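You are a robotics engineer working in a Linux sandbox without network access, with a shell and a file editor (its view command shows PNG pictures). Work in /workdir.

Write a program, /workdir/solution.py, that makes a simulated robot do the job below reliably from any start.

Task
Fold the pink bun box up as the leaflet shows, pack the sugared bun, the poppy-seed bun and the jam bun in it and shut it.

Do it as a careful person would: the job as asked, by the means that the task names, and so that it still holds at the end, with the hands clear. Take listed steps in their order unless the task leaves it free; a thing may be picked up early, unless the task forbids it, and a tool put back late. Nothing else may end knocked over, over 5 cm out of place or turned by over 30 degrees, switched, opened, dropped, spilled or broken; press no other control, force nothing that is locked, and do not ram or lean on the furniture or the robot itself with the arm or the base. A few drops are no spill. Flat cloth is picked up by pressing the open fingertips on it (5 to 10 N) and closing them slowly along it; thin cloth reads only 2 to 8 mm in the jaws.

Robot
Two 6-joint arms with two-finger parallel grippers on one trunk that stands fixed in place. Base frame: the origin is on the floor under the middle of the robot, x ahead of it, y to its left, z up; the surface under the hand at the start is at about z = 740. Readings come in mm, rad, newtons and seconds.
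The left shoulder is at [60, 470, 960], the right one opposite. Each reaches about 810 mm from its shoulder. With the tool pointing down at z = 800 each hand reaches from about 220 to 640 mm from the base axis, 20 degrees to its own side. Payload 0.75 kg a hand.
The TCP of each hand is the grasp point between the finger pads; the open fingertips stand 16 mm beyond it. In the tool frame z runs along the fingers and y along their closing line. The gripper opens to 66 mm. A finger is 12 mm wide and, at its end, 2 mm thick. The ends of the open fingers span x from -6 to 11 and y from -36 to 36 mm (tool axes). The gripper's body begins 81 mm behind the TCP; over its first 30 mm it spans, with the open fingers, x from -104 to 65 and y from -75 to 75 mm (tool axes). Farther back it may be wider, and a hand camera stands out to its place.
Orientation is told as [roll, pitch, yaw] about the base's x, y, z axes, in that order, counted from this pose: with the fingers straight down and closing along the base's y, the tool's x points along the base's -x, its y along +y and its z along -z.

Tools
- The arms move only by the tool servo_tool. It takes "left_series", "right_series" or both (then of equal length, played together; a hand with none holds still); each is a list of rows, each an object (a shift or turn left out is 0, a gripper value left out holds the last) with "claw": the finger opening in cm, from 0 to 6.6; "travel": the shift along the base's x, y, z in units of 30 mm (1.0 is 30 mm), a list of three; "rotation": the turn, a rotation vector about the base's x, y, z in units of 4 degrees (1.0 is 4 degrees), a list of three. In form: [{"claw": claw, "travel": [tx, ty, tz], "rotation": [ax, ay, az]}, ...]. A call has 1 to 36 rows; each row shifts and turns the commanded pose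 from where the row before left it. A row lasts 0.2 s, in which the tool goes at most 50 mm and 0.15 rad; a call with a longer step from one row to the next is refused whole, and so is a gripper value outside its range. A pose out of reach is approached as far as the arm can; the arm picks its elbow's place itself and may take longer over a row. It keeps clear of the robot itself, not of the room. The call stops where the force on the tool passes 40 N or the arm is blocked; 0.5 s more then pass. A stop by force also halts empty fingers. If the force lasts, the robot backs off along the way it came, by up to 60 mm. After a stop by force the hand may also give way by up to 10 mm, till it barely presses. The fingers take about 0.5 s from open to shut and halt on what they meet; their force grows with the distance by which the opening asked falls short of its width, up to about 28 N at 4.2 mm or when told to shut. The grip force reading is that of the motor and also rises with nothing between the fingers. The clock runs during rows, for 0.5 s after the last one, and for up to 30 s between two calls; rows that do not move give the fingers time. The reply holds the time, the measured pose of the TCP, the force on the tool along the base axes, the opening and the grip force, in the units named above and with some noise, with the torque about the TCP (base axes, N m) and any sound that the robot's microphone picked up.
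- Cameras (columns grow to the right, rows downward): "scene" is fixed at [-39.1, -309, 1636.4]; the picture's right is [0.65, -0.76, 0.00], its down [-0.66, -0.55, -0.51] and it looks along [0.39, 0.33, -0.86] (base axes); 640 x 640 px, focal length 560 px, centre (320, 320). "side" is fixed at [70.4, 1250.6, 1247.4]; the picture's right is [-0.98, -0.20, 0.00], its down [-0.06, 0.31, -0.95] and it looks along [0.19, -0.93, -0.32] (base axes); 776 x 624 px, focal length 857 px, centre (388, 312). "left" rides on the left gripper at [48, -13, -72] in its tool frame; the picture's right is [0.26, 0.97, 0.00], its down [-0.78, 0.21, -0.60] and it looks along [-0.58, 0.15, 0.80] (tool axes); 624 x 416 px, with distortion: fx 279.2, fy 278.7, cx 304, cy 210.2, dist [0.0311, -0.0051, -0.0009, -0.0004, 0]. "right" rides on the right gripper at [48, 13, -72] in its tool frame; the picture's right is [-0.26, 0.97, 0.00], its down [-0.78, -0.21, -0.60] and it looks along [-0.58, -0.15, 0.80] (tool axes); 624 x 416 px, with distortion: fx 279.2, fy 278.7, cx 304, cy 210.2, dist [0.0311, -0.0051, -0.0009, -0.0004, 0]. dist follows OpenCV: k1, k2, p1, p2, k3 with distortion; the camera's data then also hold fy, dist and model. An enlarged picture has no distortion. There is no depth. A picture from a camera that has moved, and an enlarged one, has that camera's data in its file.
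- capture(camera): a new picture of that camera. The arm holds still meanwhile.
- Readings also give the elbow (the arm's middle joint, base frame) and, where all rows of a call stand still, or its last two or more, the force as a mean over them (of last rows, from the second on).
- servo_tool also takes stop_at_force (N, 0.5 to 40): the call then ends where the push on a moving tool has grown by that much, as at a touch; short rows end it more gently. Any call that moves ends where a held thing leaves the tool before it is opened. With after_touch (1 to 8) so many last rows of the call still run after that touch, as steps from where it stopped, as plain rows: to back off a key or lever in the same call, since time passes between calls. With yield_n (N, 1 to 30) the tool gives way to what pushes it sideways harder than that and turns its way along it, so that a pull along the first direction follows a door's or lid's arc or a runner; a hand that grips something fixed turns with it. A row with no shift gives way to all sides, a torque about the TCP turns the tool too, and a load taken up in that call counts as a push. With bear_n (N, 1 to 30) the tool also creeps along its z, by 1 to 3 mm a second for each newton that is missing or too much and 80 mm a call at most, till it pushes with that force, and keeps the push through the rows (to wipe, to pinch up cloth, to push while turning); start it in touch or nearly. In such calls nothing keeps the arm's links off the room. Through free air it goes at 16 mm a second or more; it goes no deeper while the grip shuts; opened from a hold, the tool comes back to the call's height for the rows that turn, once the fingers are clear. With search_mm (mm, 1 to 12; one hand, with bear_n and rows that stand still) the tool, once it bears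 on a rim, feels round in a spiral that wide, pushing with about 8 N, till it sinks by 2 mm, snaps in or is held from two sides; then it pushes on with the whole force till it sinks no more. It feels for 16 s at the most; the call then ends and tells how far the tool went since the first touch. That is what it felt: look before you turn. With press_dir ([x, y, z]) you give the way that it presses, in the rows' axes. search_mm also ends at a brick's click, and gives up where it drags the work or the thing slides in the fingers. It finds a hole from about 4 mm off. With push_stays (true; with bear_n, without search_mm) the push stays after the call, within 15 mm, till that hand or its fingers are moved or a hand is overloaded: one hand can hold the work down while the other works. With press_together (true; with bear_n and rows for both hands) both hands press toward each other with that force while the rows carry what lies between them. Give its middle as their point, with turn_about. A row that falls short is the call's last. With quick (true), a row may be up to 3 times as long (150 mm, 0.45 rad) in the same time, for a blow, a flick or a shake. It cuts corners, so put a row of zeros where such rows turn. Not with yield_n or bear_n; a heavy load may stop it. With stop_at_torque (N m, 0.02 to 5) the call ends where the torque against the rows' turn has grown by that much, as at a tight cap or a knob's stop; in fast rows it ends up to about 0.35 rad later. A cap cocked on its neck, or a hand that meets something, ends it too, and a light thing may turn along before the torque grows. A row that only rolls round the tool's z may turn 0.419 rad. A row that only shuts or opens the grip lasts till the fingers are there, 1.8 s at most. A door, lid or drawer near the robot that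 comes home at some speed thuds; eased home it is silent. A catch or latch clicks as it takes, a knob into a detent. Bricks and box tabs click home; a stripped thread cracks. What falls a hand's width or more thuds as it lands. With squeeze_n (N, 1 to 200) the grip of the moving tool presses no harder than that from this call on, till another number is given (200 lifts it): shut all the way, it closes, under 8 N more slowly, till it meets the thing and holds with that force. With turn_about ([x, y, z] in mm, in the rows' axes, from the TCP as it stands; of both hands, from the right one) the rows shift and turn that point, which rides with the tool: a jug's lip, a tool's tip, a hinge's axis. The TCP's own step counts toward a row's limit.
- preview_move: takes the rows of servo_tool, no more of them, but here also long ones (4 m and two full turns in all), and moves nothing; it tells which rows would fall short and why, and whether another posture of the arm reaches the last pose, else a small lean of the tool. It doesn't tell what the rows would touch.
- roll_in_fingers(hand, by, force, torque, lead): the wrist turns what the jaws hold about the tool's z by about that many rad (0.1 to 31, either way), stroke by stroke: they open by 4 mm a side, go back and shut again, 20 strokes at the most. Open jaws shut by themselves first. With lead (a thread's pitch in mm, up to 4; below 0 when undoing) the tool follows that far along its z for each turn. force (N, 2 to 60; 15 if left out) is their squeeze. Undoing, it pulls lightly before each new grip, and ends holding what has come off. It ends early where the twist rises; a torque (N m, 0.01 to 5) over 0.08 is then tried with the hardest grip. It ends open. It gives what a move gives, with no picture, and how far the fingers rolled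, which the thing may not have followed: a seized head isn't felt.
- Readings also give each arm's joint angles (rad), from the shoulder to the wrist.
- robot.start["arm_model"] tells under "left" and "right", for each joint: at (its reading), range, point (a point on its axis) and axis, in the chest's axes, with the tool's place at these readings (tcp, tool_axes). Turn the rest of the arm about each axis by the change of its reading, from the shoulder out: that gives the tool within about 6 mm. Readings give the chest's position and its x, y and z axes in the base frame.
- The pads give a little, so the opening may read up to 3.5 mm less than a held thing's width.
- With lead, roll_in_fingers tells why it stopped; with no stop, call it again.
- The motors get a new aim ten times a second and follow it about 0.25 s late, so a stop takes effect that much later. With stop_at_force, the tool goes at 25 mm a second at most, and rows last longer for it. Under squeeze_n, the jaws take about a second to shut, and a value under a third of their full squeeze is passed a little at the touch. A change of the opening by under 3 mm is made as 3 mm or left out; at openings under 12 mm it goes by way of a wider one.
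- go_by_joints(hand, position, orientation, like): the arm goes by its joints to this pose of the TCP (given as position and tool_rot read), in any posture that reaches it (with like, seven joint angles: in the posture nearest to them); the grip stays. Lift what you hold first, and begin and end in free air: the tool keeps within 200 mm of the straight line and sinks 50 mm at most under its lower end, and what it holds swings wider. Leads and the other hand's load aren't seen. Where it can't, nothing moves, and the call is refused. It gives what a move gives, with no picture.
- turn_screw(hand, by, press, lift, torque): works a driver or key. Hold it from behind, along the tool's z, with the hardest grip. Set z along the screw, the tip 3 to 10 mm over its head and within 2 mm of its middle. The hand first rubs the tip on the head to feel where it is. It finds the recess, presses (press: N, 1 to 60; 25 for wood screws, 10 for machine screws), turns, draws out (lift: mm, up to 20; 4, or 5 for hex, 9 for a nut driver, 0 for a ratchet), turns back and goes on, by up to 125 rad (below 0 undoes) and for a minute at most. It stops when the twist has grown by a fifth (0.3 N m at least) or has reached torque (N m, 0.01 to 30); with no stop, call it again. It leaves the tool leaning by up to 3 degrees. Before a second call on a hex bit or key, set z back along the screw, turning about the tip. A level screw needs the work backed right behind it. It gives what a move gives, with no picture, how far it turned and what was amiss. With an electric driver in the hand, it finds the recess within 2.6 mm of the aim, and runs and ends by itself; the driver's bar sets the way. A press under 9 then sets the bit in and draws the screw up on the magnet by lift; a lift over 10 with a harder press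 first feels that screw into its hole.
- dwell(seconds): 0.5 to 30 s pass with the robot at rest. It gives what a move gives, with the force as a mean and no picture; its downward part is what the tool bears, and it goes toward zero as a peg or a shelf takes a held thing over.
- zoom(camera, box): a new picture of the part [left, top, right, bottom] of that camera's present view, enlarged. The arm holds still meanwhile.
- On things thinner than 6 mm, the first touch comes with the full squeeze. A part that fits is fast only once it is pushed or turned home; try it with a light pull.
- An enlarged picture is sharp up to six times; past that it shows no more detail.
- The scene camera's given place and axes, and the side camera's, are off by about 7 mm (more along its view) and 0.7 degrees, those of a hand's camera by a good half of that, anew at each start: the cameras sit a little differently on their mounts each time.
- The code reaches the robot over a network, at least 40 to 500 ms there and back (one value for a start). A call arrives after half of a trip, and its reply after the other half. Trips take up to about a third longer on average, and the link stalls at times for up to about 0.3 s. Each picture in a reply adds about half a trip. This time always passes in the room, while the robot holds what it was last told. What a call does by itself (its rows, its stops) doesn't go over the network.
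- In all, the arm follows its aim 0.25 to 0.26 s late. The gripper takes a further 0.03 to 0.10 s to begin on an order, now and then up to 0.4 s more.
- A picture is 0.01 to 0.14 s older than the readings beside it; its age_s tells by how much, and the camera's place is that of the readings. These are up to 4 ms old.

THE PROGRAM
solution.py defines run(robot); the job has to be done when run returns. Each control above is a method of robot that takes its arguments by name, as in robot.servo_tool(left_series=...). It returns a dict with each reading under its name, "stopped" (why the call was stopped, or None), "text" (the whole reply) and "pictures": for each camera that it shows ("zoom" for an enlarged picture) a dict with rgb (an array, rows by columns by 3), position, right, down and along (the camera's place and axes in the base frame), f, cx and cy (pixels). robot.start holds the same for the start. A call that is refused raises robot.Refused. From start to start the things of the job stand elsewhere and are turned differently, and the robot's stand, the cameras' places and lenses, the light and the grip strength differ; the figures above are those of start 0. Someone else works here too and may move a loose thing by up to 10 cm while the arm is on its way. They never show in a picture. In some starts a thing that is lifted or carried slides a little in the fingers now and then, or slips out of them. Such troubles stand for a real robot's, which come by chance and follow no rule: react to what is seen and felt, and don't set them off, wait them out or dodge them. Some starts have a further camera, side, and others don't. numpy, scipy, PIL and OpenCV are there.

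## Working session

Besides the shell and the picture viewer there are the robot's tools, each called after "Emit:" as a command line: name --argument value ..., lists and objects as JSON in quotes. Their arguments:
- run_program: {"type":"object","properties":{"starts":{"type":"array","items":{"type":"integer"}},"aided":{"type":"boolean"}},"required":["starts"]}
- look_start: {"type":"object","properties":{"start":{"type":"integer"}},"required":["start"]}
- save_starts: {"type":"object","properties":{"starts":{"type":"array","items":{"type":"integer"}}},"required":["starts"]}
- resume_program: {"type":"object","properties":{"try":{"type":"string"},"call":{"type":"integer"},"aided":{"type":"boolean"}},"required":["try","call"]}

Start 0 reads:
time: 0.0
left_position: [375.8, 181.1, 970.2]
left_tool_rot: [0.016, 0.016, -0.004]
left_wrist_force: [-0.6, -0.4, 0.4]
left_ft_torque: [0.0, -0.01, -0.03]
left_width: 66.0
left_grip_force: 0.1
left_joint angles: [0.74, 0.276, 0.0, 1.504, 0.0, 1.382, 0.737]
left_elbow: [163.0, 376.1, 1231.9]
right_position: [329.1, -127.1, 982.4]
right_tool_rot: [-0.018, 0.012, 0.005]
right_wrist_force: [0.1, 0.0, -0.5]
right_ft_torque: [0.02, -0.02, 0.03]
right_width: 66.0
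right_grip_force: 0.1
right_joint angles: [0.906, 0.295, 0.0, 1.436, 0.0, 1.433, 0.901]
right_elbow: [149.0, -357.0, 1229.9]
chest position: [-0.1, -0.1, 959.8]
chest axes: [[1.0, 0.0, 0.0], [0.0, 1.0, 0.0], [0.0, 0.0, 1.0]]
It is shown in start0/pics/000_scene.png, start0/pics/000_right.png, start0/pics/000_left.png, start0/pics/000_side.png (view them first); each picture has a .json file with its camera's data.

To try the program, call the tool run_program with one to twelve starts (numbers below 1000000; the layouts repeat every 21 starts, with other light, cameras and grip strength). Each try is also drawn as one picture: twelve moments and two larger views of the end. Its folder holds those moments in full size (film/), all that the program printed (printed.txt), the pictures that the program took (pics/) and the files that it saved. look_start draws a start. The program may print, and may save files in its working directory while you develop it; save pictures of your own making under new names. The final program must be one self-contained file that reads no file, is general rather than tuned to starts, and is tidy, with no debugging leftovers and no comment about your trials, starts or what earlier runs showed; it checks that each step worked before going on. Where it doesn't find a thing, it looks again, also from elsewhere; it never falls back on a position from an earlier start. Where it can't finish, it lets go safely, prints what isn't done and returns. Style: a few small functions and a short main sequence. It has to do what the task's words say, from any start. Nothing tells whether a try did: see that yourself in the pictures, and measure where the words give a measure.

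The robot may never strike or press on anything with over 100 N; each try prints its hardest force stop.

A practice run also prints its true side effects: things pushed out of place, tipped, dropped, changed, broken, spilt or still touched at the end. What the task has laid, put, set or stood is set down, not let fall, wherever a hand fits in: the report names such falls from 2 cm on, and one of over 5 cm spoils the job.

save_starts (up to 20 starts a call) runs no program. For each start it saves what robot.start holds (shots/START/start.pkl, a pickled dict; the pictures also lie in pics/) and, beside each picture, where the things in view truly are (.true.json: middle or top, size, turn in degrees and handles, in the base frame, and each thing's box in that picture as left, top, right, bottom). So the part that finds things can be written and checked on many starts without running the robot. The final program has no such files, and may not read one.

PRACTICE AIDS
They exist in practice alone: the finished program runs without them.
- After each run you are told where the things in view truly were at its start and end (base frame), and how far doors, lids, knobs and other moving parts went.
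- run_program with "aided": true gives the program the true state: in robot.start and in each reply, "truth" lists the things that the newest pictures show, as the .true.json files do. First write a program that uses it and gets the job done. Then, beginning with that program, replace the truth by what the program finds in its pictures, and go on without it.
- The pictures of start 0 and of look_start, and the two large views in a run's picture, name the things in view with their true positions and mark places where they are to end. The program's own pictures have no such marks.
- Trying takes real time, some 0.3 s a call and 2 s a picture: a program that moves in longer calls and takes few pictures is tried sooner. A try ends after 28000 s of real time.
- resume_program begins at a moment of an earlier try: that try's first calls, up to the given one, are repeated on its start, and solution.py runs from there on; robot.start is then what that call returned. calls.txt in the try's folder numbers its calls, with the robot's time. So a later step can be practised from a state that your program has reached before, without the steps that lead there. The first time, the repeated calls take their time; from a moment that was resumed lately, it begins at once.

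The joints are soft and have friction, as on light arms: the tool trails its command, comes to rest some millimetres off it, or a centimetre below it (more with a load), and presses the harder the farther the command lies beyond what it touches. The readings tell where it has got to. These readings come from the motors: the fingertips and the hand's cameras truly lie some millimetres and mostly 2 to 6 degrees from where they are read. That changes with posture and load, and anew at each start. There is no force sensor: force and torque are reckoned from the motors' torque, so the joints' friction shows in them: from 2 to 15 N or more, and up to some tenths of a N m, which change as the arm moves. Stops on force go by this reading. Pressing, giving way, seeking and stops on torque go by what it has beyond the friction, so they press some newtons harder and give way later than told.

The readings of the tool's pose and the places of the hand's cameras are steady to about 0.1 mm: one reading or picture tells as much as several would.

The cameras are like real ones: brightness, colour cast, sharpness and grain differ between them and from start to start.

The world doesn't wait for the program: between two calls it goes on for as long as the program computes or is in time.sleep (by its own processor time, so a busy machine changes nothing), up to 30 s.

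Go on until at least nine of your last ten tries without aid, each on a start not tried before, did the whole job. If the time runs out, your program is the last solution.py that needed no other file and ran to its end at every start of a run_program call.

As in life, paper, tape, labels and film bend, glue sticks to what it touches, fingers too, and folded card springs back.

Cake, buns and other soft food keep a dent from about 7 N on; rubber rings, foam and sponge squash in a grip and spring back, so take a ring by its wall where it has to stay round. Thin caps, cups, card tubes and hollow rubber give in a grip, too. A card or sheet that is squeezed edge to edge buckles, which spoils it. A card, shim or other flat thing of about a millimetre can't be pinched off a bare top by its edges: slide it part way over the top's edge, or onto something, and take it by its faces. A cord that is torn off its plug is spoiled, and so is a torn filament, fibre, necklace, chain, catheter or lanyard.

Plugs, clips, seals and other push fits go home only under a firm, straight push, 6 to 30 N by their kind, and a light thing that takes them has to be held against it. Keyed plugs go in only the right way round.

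```bash
cd /workdir; ls -laR . | head -50; cat start0/pics/*.json; nproc; python3 -V; python3 -c "import cv2,scipy,numpy;print(cv2.__version__,scipy.__version__,numpy.__version__)"
```

```text
.:
total 16
drwxr-xr-x  4 agent agent 4096 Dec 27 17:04 .
drwxr-xr-x 22 root  root  4096 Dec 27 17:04 ..
drwxr-xr-x  2 agent agent 4096 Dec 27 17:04 pics
drwxr-xr-x  3 agent agent 4096 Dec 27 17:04 start0

./pics:
total 8
drwxr-xr-x 2 agent agent 4096 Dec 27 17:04 .
drwxr-xr-x 4 agent agent 4096 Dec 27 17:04 ..

./start0:
total 12
drwxr-xr-x 3 agent agent 4096 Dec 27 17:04 .
drwxr-xr-x 4 agent agent 4096 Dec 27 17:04 ..
drwxr-xr-x 2 agent agent 4096 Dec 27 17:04 pics

./start0/pics:
total 1956
drwxr-xr-x 2 agent agent   4096 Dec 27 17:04 .
drwxr-xr-x 3 agent agent   4096 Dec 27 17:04 ..
-rw-r--r-- 1 agent agent    276 Jan  1  1970 000_left.json
-rw-r--r-- 1 agent agent 323927 Jan  1  1970 000_left.png
-rw-r--r-- 1 agent agent    276 Jan  1  1970 000_right.json
-rw-r--r-- 1 agent agent 300846 Jan  1  1970 000_right.png
-rw-r--r-- 1 agent agent    196 Jan  1  1970 000_scene.json
-rw-r--r-- 1 agent agent 689332 Jan  1  1970 000_scene.png
-rw-r--r-- 1 agent agent    196 Jan  1  1970 000_side.json
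-rw-r--r-- 1 agent agent 655107 Jan  1  1970 000_side.png
{"position": [327.8, 167.6, 1042.9], "right": [-0.2534, 0.9672, 0.0193], "down": [0.7872, 0.1946, 0.5851], "along": [0.5621, 0.1635, -0.8108], "f": 279.2, "cx": 304.0, "cy": 210.2, "fy": 278.7, "dist": [0.0311, -0.0051, -0.0009, -0.0004, 0], "model": "radial", "age_s": 0.095}{"position": [281.9, -113.8, 1054.8], "right": [0.251, 0.9678, -0.02], "down": [0.7857, -0.1917, 0.5883], "along": [0.5655, -0.1634, -0.8084], "f": 279.2, "cx": 304.0, "cy": 210.2, "fy": 278.7, "dist": [0.0311, -0.0051, -0.0009, -0.0004, 0], "model": "radial", "age_s": 0.095}{"position": [-39.1, -309.0, 1636.4], "right": [0.6452, -0.764, 0.0], "down": [-0.6554, -0.5535, -0.5139], "along": [0.3926, 0.3316, -0.8579], "f": 559.6, "cx": 320.0, "cy": 320.0, "age_s": 0.103}{"position": [70.4, 1250.6, 1247.4], "right": [-0.9795, -0.2012, 0.0], "down": [-0.0638, 0.3107, -0.9484], "along": [0.1908, -0.929, -0.3172], "f": 857.2, "cx": 388.0, "cy": 312.0, "age_s": 0.098}2
Python 3.13.15
4.12.0 1.16.1 2.3.5
```

View /workdir/start0/pics/000_scene.png

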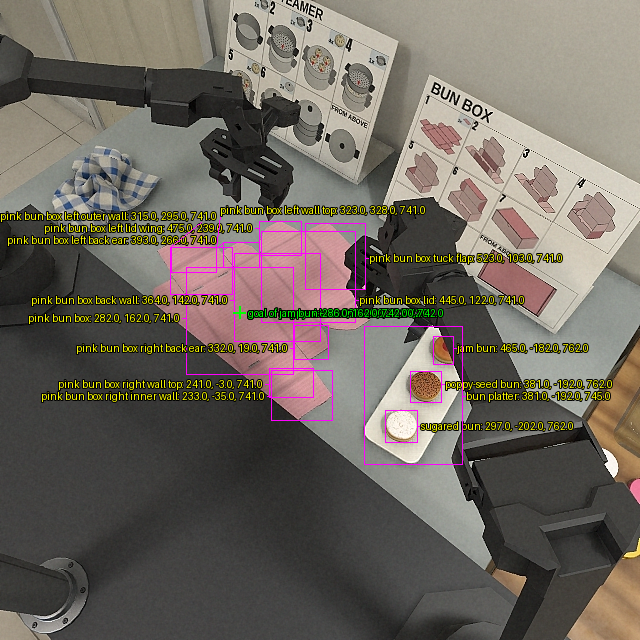

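View /workdir/start0/pics/000_right.png

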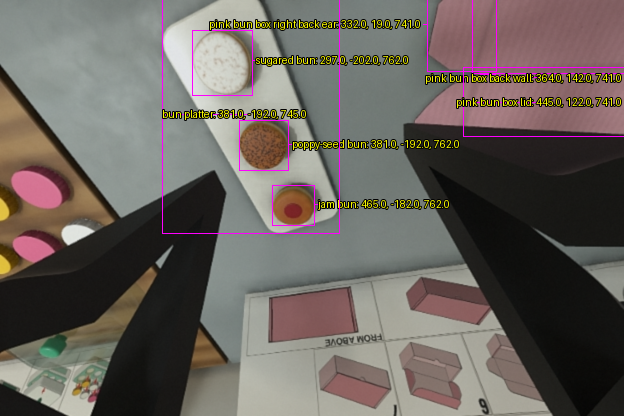

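View /workdir/start0/pics/000_left.png

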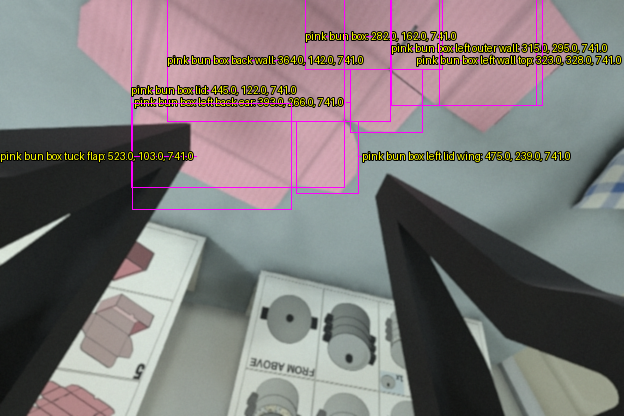

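View /workdir/start0/pics/000_side.png

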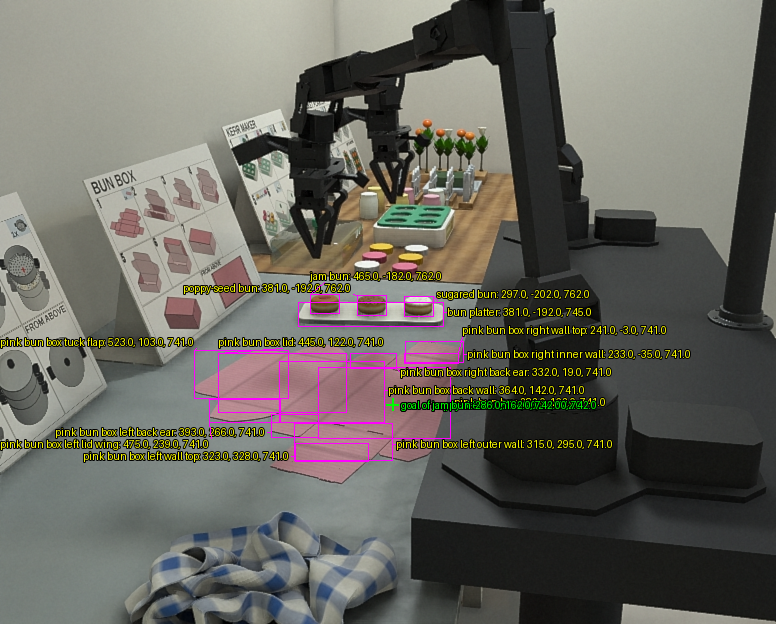

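Emit:
save_starts --starts '[0,1,2,3,4,5,6,7,8,9,10,11,12,13,14,15,16,17,18,19]'

```text
shots/0: start.pkl, pics/000_scene.true.json, pics/000_right.true.json, pics/000_left.true.json, pics/000_side.true.json
shots/1: start.pkl, pics/000_scene.true.json, pics/000_right.true.json, pics/000_left.true.json, pics/000_side.true.json
shots/2: start.pkl, pics/000_scene.true.json, pics/000_right.true.json, pics/000_left.true.json, pics/000_side.true.json
shots/3: start.pkl, pics/000_scene.true.json, pics/000_right.true.json, pics/000_left.true.json, pics/000_side.true.json
shots/4: start.pkl, pics/000_scene.true.json, pics/000_right.true.json, pics/000_left.true.json, pics/000_side.true.json
shots/5: start.pkl, pics/000_scene.true.json, pics/000_right.true.json, pics/000_left.true.json, pics/000_side.true.json
shots/6: start.pkl, pics/000_scene.true.json, pics/000_right.true.json, pics/000_left.true.json, pics/000_side.true.json
shots/7: start.pkl, pics/000_scene.true.json, pics/000_right.true.json, pics/000_left.true.json, pics/000_side.true.json
shots/8: start.pkl, pics/000_scene.true.json, pics/000_right.true.json, pics/000_left.true.json, pics/000_side.true.json
shots/9: start.pkl, pics/000_scene.true.json, pics/000_right.true.json, pics/000_left.true.json, pics/000_side.true.json
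shots/10: start.pkl, pics/000_scene.true.json, pics/000_right.true.json, pics/000_left.true.json, pics/000_side.true.json
shots/11: start.pkl, pics/000_scene.true.json, pics/000_right.true.json, pics/000_left.true.json, pics/000_side.true.json
shots/12: start.pkl, pics/000_scene.true.json, pics/000_right.true.json, pics/000_left.true.json, pics/000_side.true.json
shots/13: start.pkl, pics/000_scene.true.json, pics/000_right.true.json, pics/000_left.true.json, pics/000_side.true.json
shots/14: start.pkl, pics/000_scene.true.json, pics/000_right.true.json, pics/000_left.true.json, pics/000_side.true.json
shots/15: start.pkl, pics/000_scene.true.json, pics/000_right.true.json, pics/000_left.true.json, pics/000_side.true.json
shots/16: start.pkl, pics/000_scene.true.json, pics/000_right.true.json, pics/000_left.true.json, pics/000_side.true.json
shots/17: start.pkl, pics/000_scene.true.json, pics/000_right.true.json, pics/000_left.true.json, pics/000_side.true.json
shots/18: start.pkl, pics/000_scene.true.json, pics/000_right.true.json, pics/000_left.true.json, pics/000_side.true.json
shots/19: start.pkl, pics/000_scene.true.json, pics/000_right.true.json, pics/000_left.true.json, pics/000_side.true.json
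```

```bash
cd /workdir; cat > solution.py <<'E'
import numpy as np
from PIL import Image
def run(robot):
    print(robot.start.keys())
    print(robot.start['text'])
    print(robot.start['arm_model'])
    print([m for m in dir(robot) if not m.startswith('_')])
    for i,b in enumerate([[380,70,640,330],[400,90,510,200],[460,110,570,220],[530,140,640,250],[390,140,500,250],[460,170,570,280],[460,220,570,330],[140,200,400,440]]):
        r=robot.zoom(camera='scene',box=b)
        Image.fromarray(r['pictures']['zoom']['rgb']).save(f'z{i}.png')
    print(r['text'])
    r=robot.zoom(camera='side',box=[80,140,280,340])
    Image.fromarray(r['pictures']['zoom']['rgb']).save(f'zs.png')
E
```

```text
(no output)
```

Emit:
run_program --starts '[0]' --aided true

```text
start 0: the program ran to its end; ended at 4 s after 9 calls; force stops 0; side effects: none; picture: runs/002_start0/film.png
truly, at the start (base frame, mm): pink bun box middle [282.0, 162.0, 741.0], turned -104.0 degrees; sugared bun middle [297.0, -202.0, 762.0], turned 97.0 degrees; pink bun box inside top [286.0, 162.0, 742.0], turned -104.0 degrees; poppy-seed bun middle [381.0, -192.0, 762.0], turned 167.0 degrees; jam bun middle [465.0, -182.0, 762.0], turned -123.0 degrees; pink bun box back wall middle [364.0, 142.0, 741.0], turned to -0.0 degrees (shut 90.0, open 0.0); pink bun box lid middle [445.0, 122.0, 741.0], turned to -0.0 degrees (shut 90.0, open 0.0); pink bun box left back ear middle [393.0, 266.0, 741.0], turned to 0.0 degrees (shut 90.0, open 0.0); bun platter middle [381.0, -192.0, 745.0], turned -83.0 degrees; pink bun box left lid wing middle [475.0, 239.0, 741.0], turned to 0.0 degrees (shut 90.0, open 0.0); pink bun box left outer wall middle [315.0, 295.0, 741.0], turned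 to -0.0 degrees (shut 90.0, open 0.0); pink bun box right inner wall middle [233.0, -35.0, 741.0], turned to 0.0 degrees (shut 90.0, open 0.0); pink bun box right back ear middle [332.0, 19.0, 741.0], turned to 0.0 degrees (shut 90.0, open 0.0); pink bun box left wall top middle [323.0, 328.0, 741.0], turned to 0.0 degrees (shut 90.0, open 0.0); pink bun box tuck flap middle [523.0, 103.0, 741.0], turned to -0.0 degrees (shut 90.0, open 0.0); pink bun box right wall top middle [241.0, -3.0, 741.0], turned to 0.0 degrees (shut 90.0, open 0.0)
truly, at the end (base frame, mm): pink bun box middle [282.0, 162.0, 741.0], turned -104.0 degrees; sugared bun middle [297.0, -202.0, 762.0], turned 97.0 degrees; pink bun box inside top [286.0, 162.0, 742.0], turned -104.0 degrees; poppy-seed bun middle [381.0, -192.0, 762.0], turned 167.0 degrees; jam bun middle [465.0, -182.0, 762.0], turned -123.0 degrees; pink bun box back wall middle [364.0, 142.0, 741.0], turned to -0.0 degrees (shut 90.0, open 0.0); pink bun box lid middle [445.0, 122.0, 741.0], turned to -0.0 degrees (shut 90.0, open 0.0); pink bun box left back ear middle [393.0, 266.0, 741.0], turned to 0.0 degrees (shut 90.0, open 0.0); bun platter middle [381.0, -192.0, 745.0], turned -83.0 degrees; pink bun box left lid wing middle [475.0, 239.0, 741.0], turned to 0.0 degrees (shut 90.0, open 0.0); pink bun box left outer wall middle [315.0, 295.0, 741.0], turned to -0.0 degrees (shut 90.0, open 0.0); pink bun box right inner wall middle [233.0, -35.0, 741.0], turned to 0.0 degrees (shut 90.0, open 0.0); pink bun box right back ear middle [332.0, 19.0, 741.0], turned to 0.0 degrees (shut 90.0, open 0.0); pink bun box left wall top middle [323.0, 328.0, 741.0], turned to 0.0 degrees (shut 90.0, open 0.0); pink bun box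 tuck flap middle [523.0, 103.0, 741.0], turned to -0.0 degrees (shut 90.0, open 0.0); pink bun box right wall top middle [241.0, -3.0, 741.0], turned to 0.0 degrees (shut 90.0, open 0.0)
truly, parts that move: pink bun box back wall turns from 90 (shut) to 0 (open) degrees: -0 at the start, -0 to -0 on the way, -0 at the end; pink bun box lid turns from 90 (shut) to 0 (open) degrees: -0 at the start, -0 to -0 on the way, -0 at the end; pink bun box left back ear turns from 90 (shut) to 0 (open) degrees: 0 at the start, 0 to 0 on the way, 0 at the end; pink bun box left lid wing turns from 90 (shut) to 0 (open) degrees: 0 at the start, 0 to 0 on the way, 0 at the end; pink bun box left outer wall turns from 90 (shut) to 0 (open) degrees: -0 at the start, -0 to -0 on the way, -0 at the end; pink bun box right inner wall turns from 90 (shut) to 0 (open) degrees: 0 at the start, 0 to 0 on the way, 0 at the end; pink bun box right back ear turns from 90 (shut) to 0 (open) degrees: 0 at the start, 0 to 0 on the way, 0 at the end; pink bun box left wall top turns from 90 (shut) to 0 (open) degrees: 0 at the start, 0 to 0 on the way, 0 at the end
t_joint angles', 'left_elbow', 'right_position', 'right_tool_rot', 'right_wrist_force', 'right_ft_torque', 'right_width', 'right_grip_force', 'right_joint angles', 'right_elbow', 'chest position', 'chest axes', 'truth', 'pictures', 'arm_model'])
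time: 0.0
left_position: [375.8, 181.1, 970.2]
left_tool_rot: [0.016, 0.016, -0.004]
left_wrist_force: [-0.6, -0.4, 0.4]
left_ft_torque: [0.0, -0.01, -0.03]
left_width: 66.0
left_grip_force: 0.1
left_joint angles: [0.74, 0.276, 0.0, 1.504, 0.0, 1.382, 0.737]
left_elbow: [163.0, 376.1, 1231.9]
right_position: [329.1, -127.1, 982.4]
right_tool_rot: [-0.018, 0.012, 0.005]
right_wrist_force: [0.1, 0.0, -0.5]
right_ft_torque: [0.02, -0.02, 0.03]
right_width: 66.0
right_grip_force: 0.1
right_joint angles: [0.906, 0.295, 0.0, 1.436, 0.0, 1.433, 0.901]
right_elbow: [149.0, -357.0, 1229.9]
chest position: [-0.1, -0.1, 959.8]
chest axes: [[1.0, 0.0, 0.0], [0.0, 1.0, 0.0], [0.0, 0.0, 1.0]]
{'left': {'at': [0.74089, 0.27594, 0.0, 1.50517, 0.00035, 1.38317, 0.73688], 'range': [[-3.05433, 3.05433], [-1.81514, 1.22173], [0.0, 0.0], [0.03491, 3.10669], [-3.05433, 3.05433], [-1.8326, 2.19911], [-3.05433, 3.05433]], 'point': [[60.0, 470.0, -48.1], [60.0, 470.0, 0.0], [60.0, 470.0, 0.0], [162.6, 376.2, 272.4], [306.9, 244.2, 230.7], [379.1, 178.2, 209.8], [377.3, 179.7, 105.1]], 'axis': [[0.0, 0.0, -1.0], [0.6749, 0.7379, 0.0], [0.0, 0.0, 0.0], [0.6749, 0.7379, 0.0], [-0.7216, 0.66, 0.2088], [0.6749, 0.738, -0.0004], [0.017, -0.015, 0.9997]], 'slides': [False, False, False, False, False, False, False], 'tcp': [375.8, 181.1, 10.1], 'tool_axes': [[-0.9999, 0.0029, 0.0163], [0.0031, 0.9999, 0.0149], [-0.0162, 0.015, -0.9998]]}, 'right': {'at': [0.90513, 0.29461, 0.0, 1.43606, 0.0, 1.43274, 0.89989], 'range': [[-3.05433, 3.05433], [-1.81514, 1.22173], [0.0, 0.0], [0.03491, 3.10669], [-3.05433, 3.05433], [-1.8326, 2.19911], [-3.05433, 3.05433]], 'point': [[60.0, -470.0, -48.0], [60.0, -470.0, 0.0], [60.0, -470.0, 0.0], [149.0, -356.7, 269.8], [270.9, -201.4, 238.0], [331.9, -123.7, 222.1], [330.5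, -125.5, 117.3]], 'axis': [[0.0, 0.0, 1.0], [-0.7865, 0.6175, 0.0], [0.0, 0.0, 0.0], [-0.7865, 0.6175, 0.0], [0.6097, 0.7765, -0.1591], [-0.7865, 0.6175, 0.0001], [-0.0135, -0.0171, -0.9998]], 'slides': [False, False, False, False, False, False, False], 'tcp': [329.3, -127.1, 22.4], 'tool_axes': [[-0.9999, -0.0044, 0.0128], [-0.0046, 0.9998, -0.017], [-0.0127, -0.017, -0.9998]]}}
['Refused', 'start']
2.46 times; it has an f, cx and cy of its own
```

```bash
cd /workdir; ls -R runs | head -60; cat runs/002_start0/calls.txt; cat shots/0/pics/000_scene.true.json | python3 -m json.tool --compact | head -c 6000; head -c 1500 runs/002_start0/printed.txt
```

```text
runs:
002_start0

runs/002_start0:
calls.txt
film
film.png
pics
printed.txt
solution.py
z0.png
z1.png
z2.png
z3.png
z4.png
z5.png
z6.png
z7.png
zs.png

runs/002_start0/film:
00_0s.png
01_0s.png
02_0s.png
03_0s.png
04_0s.png
05_0s.png
06_4s.png
07_4s.png
08_4s.png
09_4s.png
10_4s.png
11_4s.png

runs/002_start0/pics:
000_left.json
000_left.png
000_right.json
000_right.png
000_scene.json
000_scene.png
000_side.json
000_side.png
001_zoom.json
001_zoom.png
002_zoom.json
002_zoom.png
003_zoom.json
003_zoom.png
004_zoom.json
004_zoom.png
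005_zoom.json
005_zoom.png
006_zoom.json
006_zoom.png
007_zoom.json
007_zoom.png
008_zoom.json
008_zoom.png
009_zoom.json
1 0.1 s zoom
2 0.6 s zoom
3 1.0 s zoom
4 1.4 s zoom
5 1.9 s zoom
6 2.3 s zoom
7 2.8 s zoom
8 3.2 s zoom
9 3.6 s zoom
{"time_s":0.0,"things":[{"name":"pink bun box","centre":[282.0,162.0,741.0],"size":[211.0,107.0,2.0],"yaw":-104.0,"tilt":0,"foot_top_z":[740.0,742.0],"box":[186,267,293,374]},{"name":"sugared bun","centre":[297.0,-202.0,762.0],"size":[51.0,50.0,24.0],"yaw":97.0,"tilt":0,"foot_top_z":[750.0,774.0],"box":[385,410,417,442]},{"name":"pink bun box inside","top":[286.0,162.0,742.0],"size":[172.0,81.0],"yaw":-104.0},{"name":"poppy-seed bun","centre":[381.0,-192.0,762.0],"size":[51.0,50.0,24.0],"yaw":167.0,"tilt":0,"foot_top_z":[750.0,774.0],"box":[410,371,441,402]},{"name":"jam bun","centre":[465.0,-182.0,762.0],"size":[51.0,50.0,24.0],"yaw":-123.0,"tilt":0,"foot_top_z":[750.0,774.0],"box":[433,336,453,364]},{"name":"pink bun box back wall","centre":[364.0,142.0,741.0],"moves":"turns","axis":[-0.24,-0.97,0.0],"pivot":[334.0,150.0,741.0],"now":-0.0,"shut_open":[90.0,0.0],"box":[234,253,320,341]},{"name":"pink bun box lid","centre":[445.0,122.0,741.0],"moves":"turns","axis":[-0.24,-0.97,0.0],"pivot":[394.0,135.0,741.0],"now":-0.0,"shut_open":[90.0,0.0],"box":[261,231,355,322]},{"name":"pink bun box left back ear","centre":[393.0,266.0,741.0],"handles":[[394.0,284.0,741.0]],"moves":"turns","axis":[0.97,-0.24,0.0],"pivot":[389.0,242.0,741.0],"now":0.0,"shut_open":[90.0,0.0],"box":[223,242,259,267]},{"name":"bun platter","centre":[381.0,-192.0,745.0],"size":[104.0,260.0,10.0],"yaw":-83.0,"tilt":0,"foot_top_z":[740.0,750.0],"box":[364,326,462,464]},{"name":"pink bun box left lid wing","centre":[475.0,239.0,741.0],"handles":[[491.0,258.0,741.0]],"moves":"turns","axis":[0.97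,-0.24,0.0],"pivot":[468.0,217.0,741.0],"now":0.0,"shut_open":[90.0,0.0],"box":[259,221,301,255]},{"name":"pink bun box left outer wall","centre":[315.0,295.0,741.0],"moves":"turns","axis":[0.97,-0.24,0.0],"pivot":[307.0,265.0,741.0],"now":-0.0,"shut_open":[90.0,0.0],"box":[170,247,232,294]},{"name":"pink bun box right inner wall","centre":[233.0,-35.0,741.0],"handles":[[227.0,-57.0,741.0]],"moves":"turns","axis":[-0.97,0.24,0.0],"pivot":[240.0,-5.0,741.0],"now":0.0,"shut_open":[90.0,0.0],"box":[271,370,332,420]},{"name":"pink bun box right back ear","centre":[332.0,19.0,741.0],"handles":[[324.0,3.0,741.0]],"moves":"turns","axis":[-0.97,0.24,0.0],"pivot":[339.0,42.0,741.0],"now":0.0,"shut_open":[90.0,0.0],"box":[294,325,328,359]},{"name":"pink bun box left wall top","centre":[323.0,328.0,741.0],"moves":"turns","axis":[0.97,-0.24,0.0],"pivot":[322.0,325.0,741.0],"now":0.0,"shut_open":[90.0,0.0],"box":[171,247,216,272]},{"name":"pink bun box tuck flap","centre":[523.0,103.0,741.0],"handles":[[542.0,98.0,741.0]],"moves":"turns","axis":[-0.24,-0.97,0.0],"pivot":[495.0,109.0,741.0],"now":-0.0,"shut_open":[90.0,0.0],"box":[305,223,365,289]},{"name":"pink bun box right wall top","centre":[241.0,-3.0,741.0],"moves":"turns","axis":[-0.97,0.24,0.0],"pivot":[241.0,0.0,741.0],"now":0.0,"shut_open":[90.0,0.0],"box":[269,368,313,397]}]}
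dict_keys(['stopped', 'text', 'time', 'left_position', 'left_tool_rot', 'left_wrist_force', 'left_ft_torque', 'left_width', 'left_grip_force', 'left_joint angles', 'left_elbow', 'right_position', 'right_tool_rot', 'right_wrist_force', 'right_ft_torque', 'right_width', 'right_grip_force', 'right_joint angles', 'right_elbow', 'chest position', 'chest axes', 'truth', 'pictures', 'arm_model'])
time: 0.0
left_position: [375.8, 181.1, 970.2]
left_tool_rot: [0.016, 0.016, -0.004]
left_wrist_force: [-0.6, -0.4, 0.4]
left_ft_torque: [0.0, -0.01, -0.03]
left_width: 66.0
left_grip_force: 0.1
left_joint angles: [0.74, 0.276, 0.0, 1.504, 0.0, 1.382, 0.737]
left_elbow: [163.0, 376.1, 1231.9]
right_position: [329.1, -127.1, 982.4]
right_tool_rot: [-0.018, 0.012, 0.005]
right_wrist_force: [0.1, 0.0, -0.5]
right_ft_torque: [0.02, -0.02, 0.03]
right_width: 66.0
right_grip_force: 0.1
right_joint angles: [0.906, 0.295, 0.0, 1.436, 0.0, 1.433, 0.901]
right_elbow: [149.0, -357.0, 1229.9]
chest position: [-0.1, -0.1, 959.8]
chest axes: [[1.0, 0.0, 0.0], [0.0, 1.0, 0.0], [0.0, 0.0, 1.0]]
{'left': {'at': [0.74089, 0.27594, 0.0, 1.50517, 0.00035, 1.38317, 0.73688], 'range': [[-3.05433, 3.05433], [-1.81514, 1.22173], [0.0, 0.0], [0.03491, 3.10669], [-3.05433, 3.05433], [-1.8326, 2.19911], [-3.05433, 3.05433]], 'point': [[60.0, 470.0, -48.1], [60.0, 470.0, 0.0], [60.0, 470.0, 0.0], [162.6, 376.2, 272.4], [306.9, 244.2, 230.7], [379.1, 178.2, 209.8], [377.3, 179.7, 105.1]], 'axis': [[0.0, 0.0, -1.0], [0.
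```

View /workdir/runs/002_start0/z0.png

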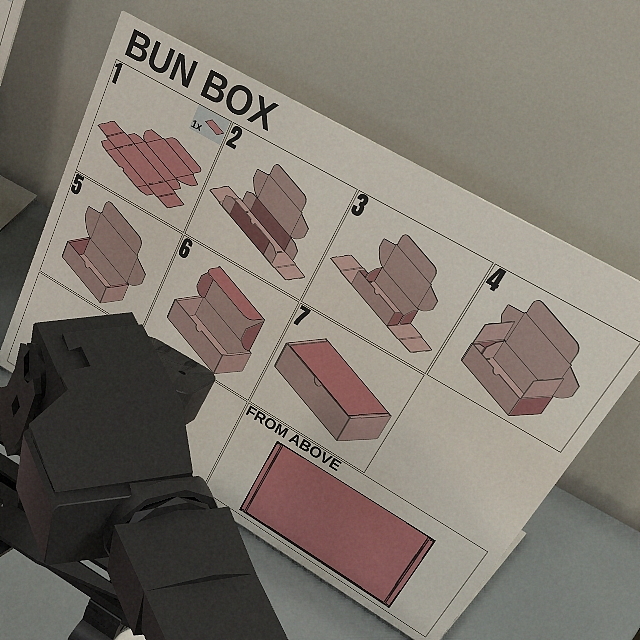

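View /workdir/runs/002_start0/z1.png

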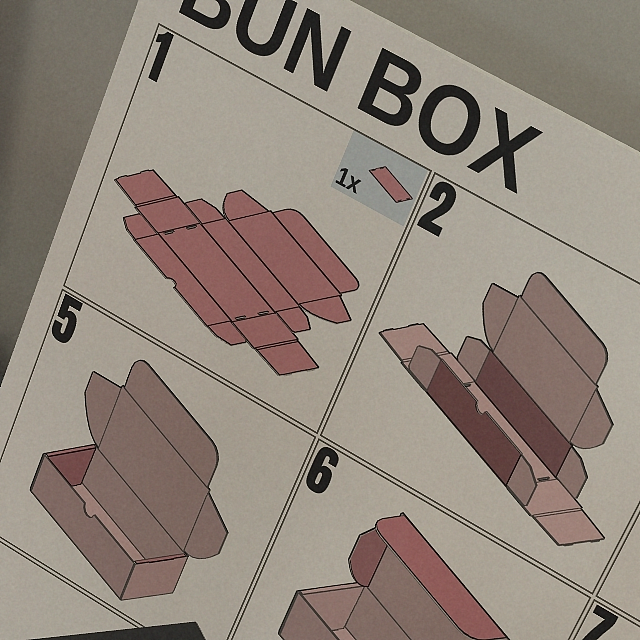

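View /workdir/runs/002_start0/z7.png

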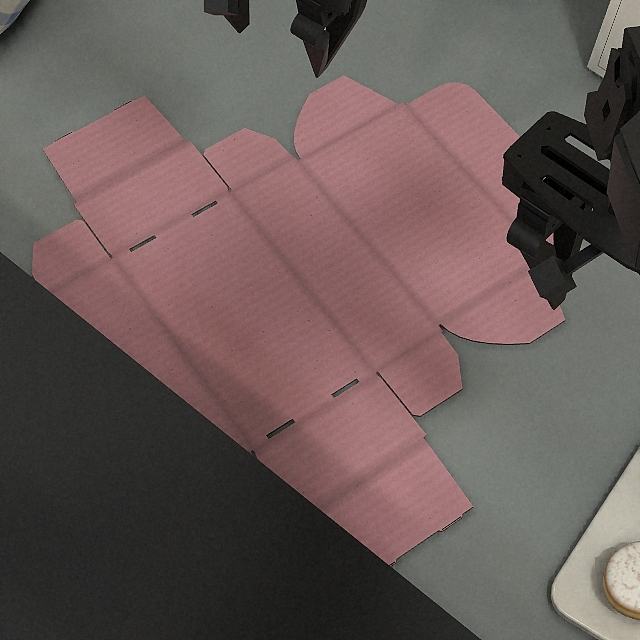

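View /workdir/runs/002_start0/zs.png

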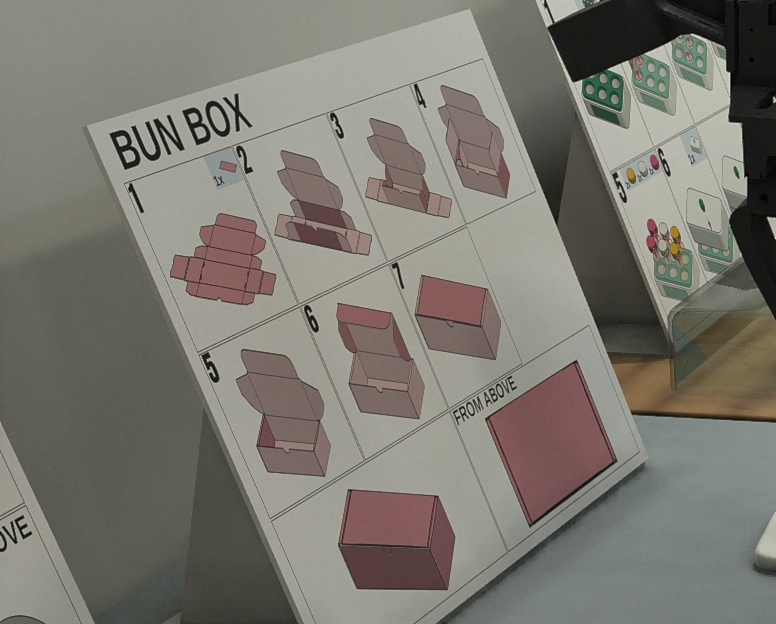

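```bash
cd /workdir; python3 - <<'E'
from PIL import Image
import json,glob
ims=[Image.open(f'runs/002_start0/z{i}.png') for i in (2,3,4,5)]
W=Image.new('RGB',(1280,1280))
for i,m in enumerate(ims): W.paste(m,((i%2)*640,(i//2)*640))
W.save('pics/leaf.png')
W=Image.new('RGB',(5*400,4*400))
for s in range(20):
    W.paste(Image.open(f'shots/{s}/pics/000_scene.png').resize((400,400)),((s%5)*400,(s//5)*400))
W.save('pics/all.png')
for s in range(20):
    d={}
    for f in glob.glob(f'shots/{s}/pics/*.true.json'):
        for t in json.load(open(f))['things']: d[t['name']]=t
    b=d.get('pink bun box'); p=d.get('bun platter')
    print(s,b and (b['centre'],b['size'],b['yaw']), d.get('pink bun box inside',{}).get('size'), p and (p['centre'],p['yaw'],p['size']), [ (d[n]['centre'],d[n]['size']) for n in ('sugared bun',) if n in d], [k for k in d if not k.startswith('pink')], json.load(open(f'shots/{s}/pics/000_scene.json'))['position'])
E
```

```text
0 ([282.0, 162.0, 741.0], [211.0, 107.0, 2.0], -104.0) [172.0, 81.0] ([381.0, -192.0, 745.0], -83.0, [104.0, 260.0, 10.0]) [([297.0, -202.0, 762.0], [51.0, 50.0, 24.0])] ['sugared bun', 'poppy-seed bun', 'jam bun', 'bun platter'] [-39.1, -309.0, 1636.4]
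1 ([366.0, 112.0, 741.0], [211.0, 107.0, 2.0], -69.0) [172.0, 81.0] ([469.0, -197.0, 745.0], -98.0, [104.0, 260.0, 10.0]) [([385.0, -185.0, 762.0], [51.0, 50.0, 24.0])] ['sugared bun', 'poppy-seed bun', 'jam bun', 'bun platter'] [101.7, -527.5, 1631.9]
2 ([312.0, 71.0, 741.0], [211.0, 107.0, 2.0], -63.0) [172.0, 81.0] ([478.0, -330.0, 745.0], -157.0, [104.0, 260.0, 10.0]) [([445.0, -251.0, 762.0], [51.0, 50.0, 24.0])] ['sugared bun', 'poppy-seed bun', 'jam bun', 'bun platter'] [634.8, 578.9, 1540.2]
3 ([382.0, 265.0, 741.0], [211.0, 107.0, 2.0], -87.0) [172.0, 81.0] None [([379.0, -98.0, 762.0], [51.0, 50.0, 24.0])] ['sugared bun', 'poppy-seed bun', 'jam bun'] [123.8, 802.3, 1488.7]
4 ([336.0, 70.0, 741.0], [211.0, 107.0, 2.0], -129.0) [172.0, 81.0] ([499.0, -262.0, 745.0], 60.0, [104.0, 260.0, 10.0]) [([573.0, -305.0, 762.0], [51.0, 50.0, 24.0])] ['sugared bun', 'poppy-seed bun', 'jam bun', 'bun platter'] [249.0, 550.7, 1572.7]
5 ([301.0, 163.0, 741.0], [211.0, 107.0, 2.0], -117.0) [172.0, 81.0] ([426.0, -260.0, 745.0], -172.0, [104.0, 260.0, 10.0]) [([413.0, -176.0, 762.0], [51.0, 50.0, 24.0])] ['sugared bun', 'poppy-seed bun', 'jam bun', 'bun platter', 'bun box leaflet'] [-258.2, -408.3, 1407.2]
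6 ([376.0, 36.0, 741.0], [211.0, 107.0, 2.0], -103.0) [172.0, 81.0] ([520.0, -292.0, 745.0], 151.0, [104.0, 260.0, 10.0]) [([561.0, -217.0, 762.0], [51.0, 50.0, 24.0])] ['sugared bun', 'poppy-seed bun', 'jam bun', 'bun platter', 'kefir jar lid'] [128.4, 805.1, 1662.6]
7 ([310.0, 30.0, 741.0], [211.0, 107.0, 2.0], -107.0) [172.0, 81.0] ([482.0, -203.0, 746.0], -107.0, [104.0, 260.0, 10.0]) [([401.0, -179.0, 763.0], [51.0, 50.0, 24.0])] ['sugared bun', 'poppy-seed bun', 'jam bun', 'bun platter'] [276.7, -768.7, 1373.4]
8 ([264.0, 301.0, 741.0], [211.0, 107.0, 2.0], -71.0) [172.0, 81.0] ([419.0, -153.0, 745.0], 101.0, [104.0, 260.0, 10.0]) [([503.0, -137.0, 762.0], [51.0, 50.0, 24.0])] ['sugared bun', 'poppy-seed bun', 'jam bun', 'bun platter'] [171.1, -377.1, 1613.6]
9 ([327.0, 121.0, 741.0], [211.0, 107.0, 2.0], -122.0) [172.0, 81.0] ([490.0, -243.0, 745.0], 88.0, [104.0, 260.0, 10.0]) [([575.0, -245.0, 762.0], [51.0, 50.0, 24.0])] ['sugared bun', 'poppy-seed bun', 'jam bun', 'bun platter'] [133.3, -491.0, 1646.6]
10 ([320.0, 189.0, 741.0], [211.0, 107.0, 2.0], -112.0) [172.0, 81.0] ([357.0, -216.0, 745.0], 54.0, [104.0, 260.0, 10.0]) [([425.0, -267.0, 762.0], [51.0, 50.0, 24.0])] ['sugared bun', 'poppy-seed bun', 'jam bun', 'bun platter'] [427.8, 813.6, 1364.1]
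11 ([328.0, 246.0, 741.0], [211.0, 107.0, 2.0], -99.0) [172.0, 81.0] None [([493.0, -21.0, 762.0], [51.0, 50.0, 24.0])] ['sugared bun', 'poppy-seed bun', 'jam bun', 'kefir jar lid', 'kefir maker'] [42.4, -668.9, 1708.4]
12 ([281.0, 60.0, 741.0], [211.0, 107.0, 2.0], -56.0) [172.0, 81.0] ([498.0, -365.0, 745.0], -128.0, [104.0, 260.0, 10.0]) [([431.0, -313.0, 762.0], [51.0, 50.0, 24.0])] ['sugared bun', 'poppy-seed bun', 'jam bun', 'bun platter'] [112.6, -835.9, 1358.4]
13 ([340.0, 68.0, 741.0], [211.0, 107.0, 2.0], -75.0) [172.0, 81.0] ([515.0, -193.0, 745.0], 7.0, [104.0, 260.0, 10.0]) [([525.0, -277.0, 762.0], [51.0, 50.0, 24.0])] ['sugared bun', 'poppy-seed bun', 'jam bun', 'bun platter'] [65.7, -759.2, 1371.7]
14 ([319.0, 96.0, 741.0], [211.0, 107.0, 2.0], -82.0) [172.0, 81.0] ([554.0, -263.0, 745.0], -159.0, [104.0, 260.0, 10.0]) [([524.0, -184.0, 762.0], [51.0, 50.0, 24.0])] ['sugared bun', 'poppy-seed bun', 'jam bun', 'bun platter'] [365.5, 617.1, 1530.8]
15 ([352.0, 149.0, 741.0], [211.0, 107.0, 2.0], -66.0) [172.0, 81.0] ([365.0, -217.0, 745.0], 118.0, [104.0, 260.0, 10.0]) [([440.0, -178.0, 762.0], [51.0, 50.0, 24.0])] ['sugared bun', 'poppy-seed bun', 'jam bun', 'bun platter'] [403.3, -807.6, 1362.1]
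16 ([273.0, 157.0, 741.0], [211.0, 107.0, 2.0], -74.0) [172.0, 81.0] ([483.0, -213.0, 745.0], -23.0, [104.0, 260.0, 10.0]) [([449.0, -291.0, 762.0], [51.0, 50.0, 24.0])] ['sugared bun', 'poppy-seed bun', 'jam bun', 'bun platter'] [6.5, -701.7, 1856.1]
17 ([292.0, 184.0, 741.0], [211.0, 107.0, 2.0], -72.0) [172.0, 81.0] None [([419.0, -98.0, 762.0], [51.0, 50.0, 24.0])] ['sugared bun', 'poppy-seed bun', 'jam bun'] [85.7, -408.1, 1634.1]
18 ([386.0, 114.0, 741.0], [211.0, 107.0, 2.0], -123.0) [172.0, 81.0] None [([573.0, -300.0, 762.0], [51.0, 50.0, 24.0])] ['sugared bun', 'poppy-seed bun', 'jam bun'] [275.5, -739.1, 1504.4]
19 ([432.0, 194.0, 741.0], [211.0, 107.0, 2.0], -78.0) [172.0, 81.0] None [([607.0, -232.0, 762.0], [51.0, 50.0, 24.0])] ['sugared bun', 'poppy-seed bun', 'jam bun', 'kefir jar lid', 'kefir maker'] [171.4, 601.1, 1606.8]
```

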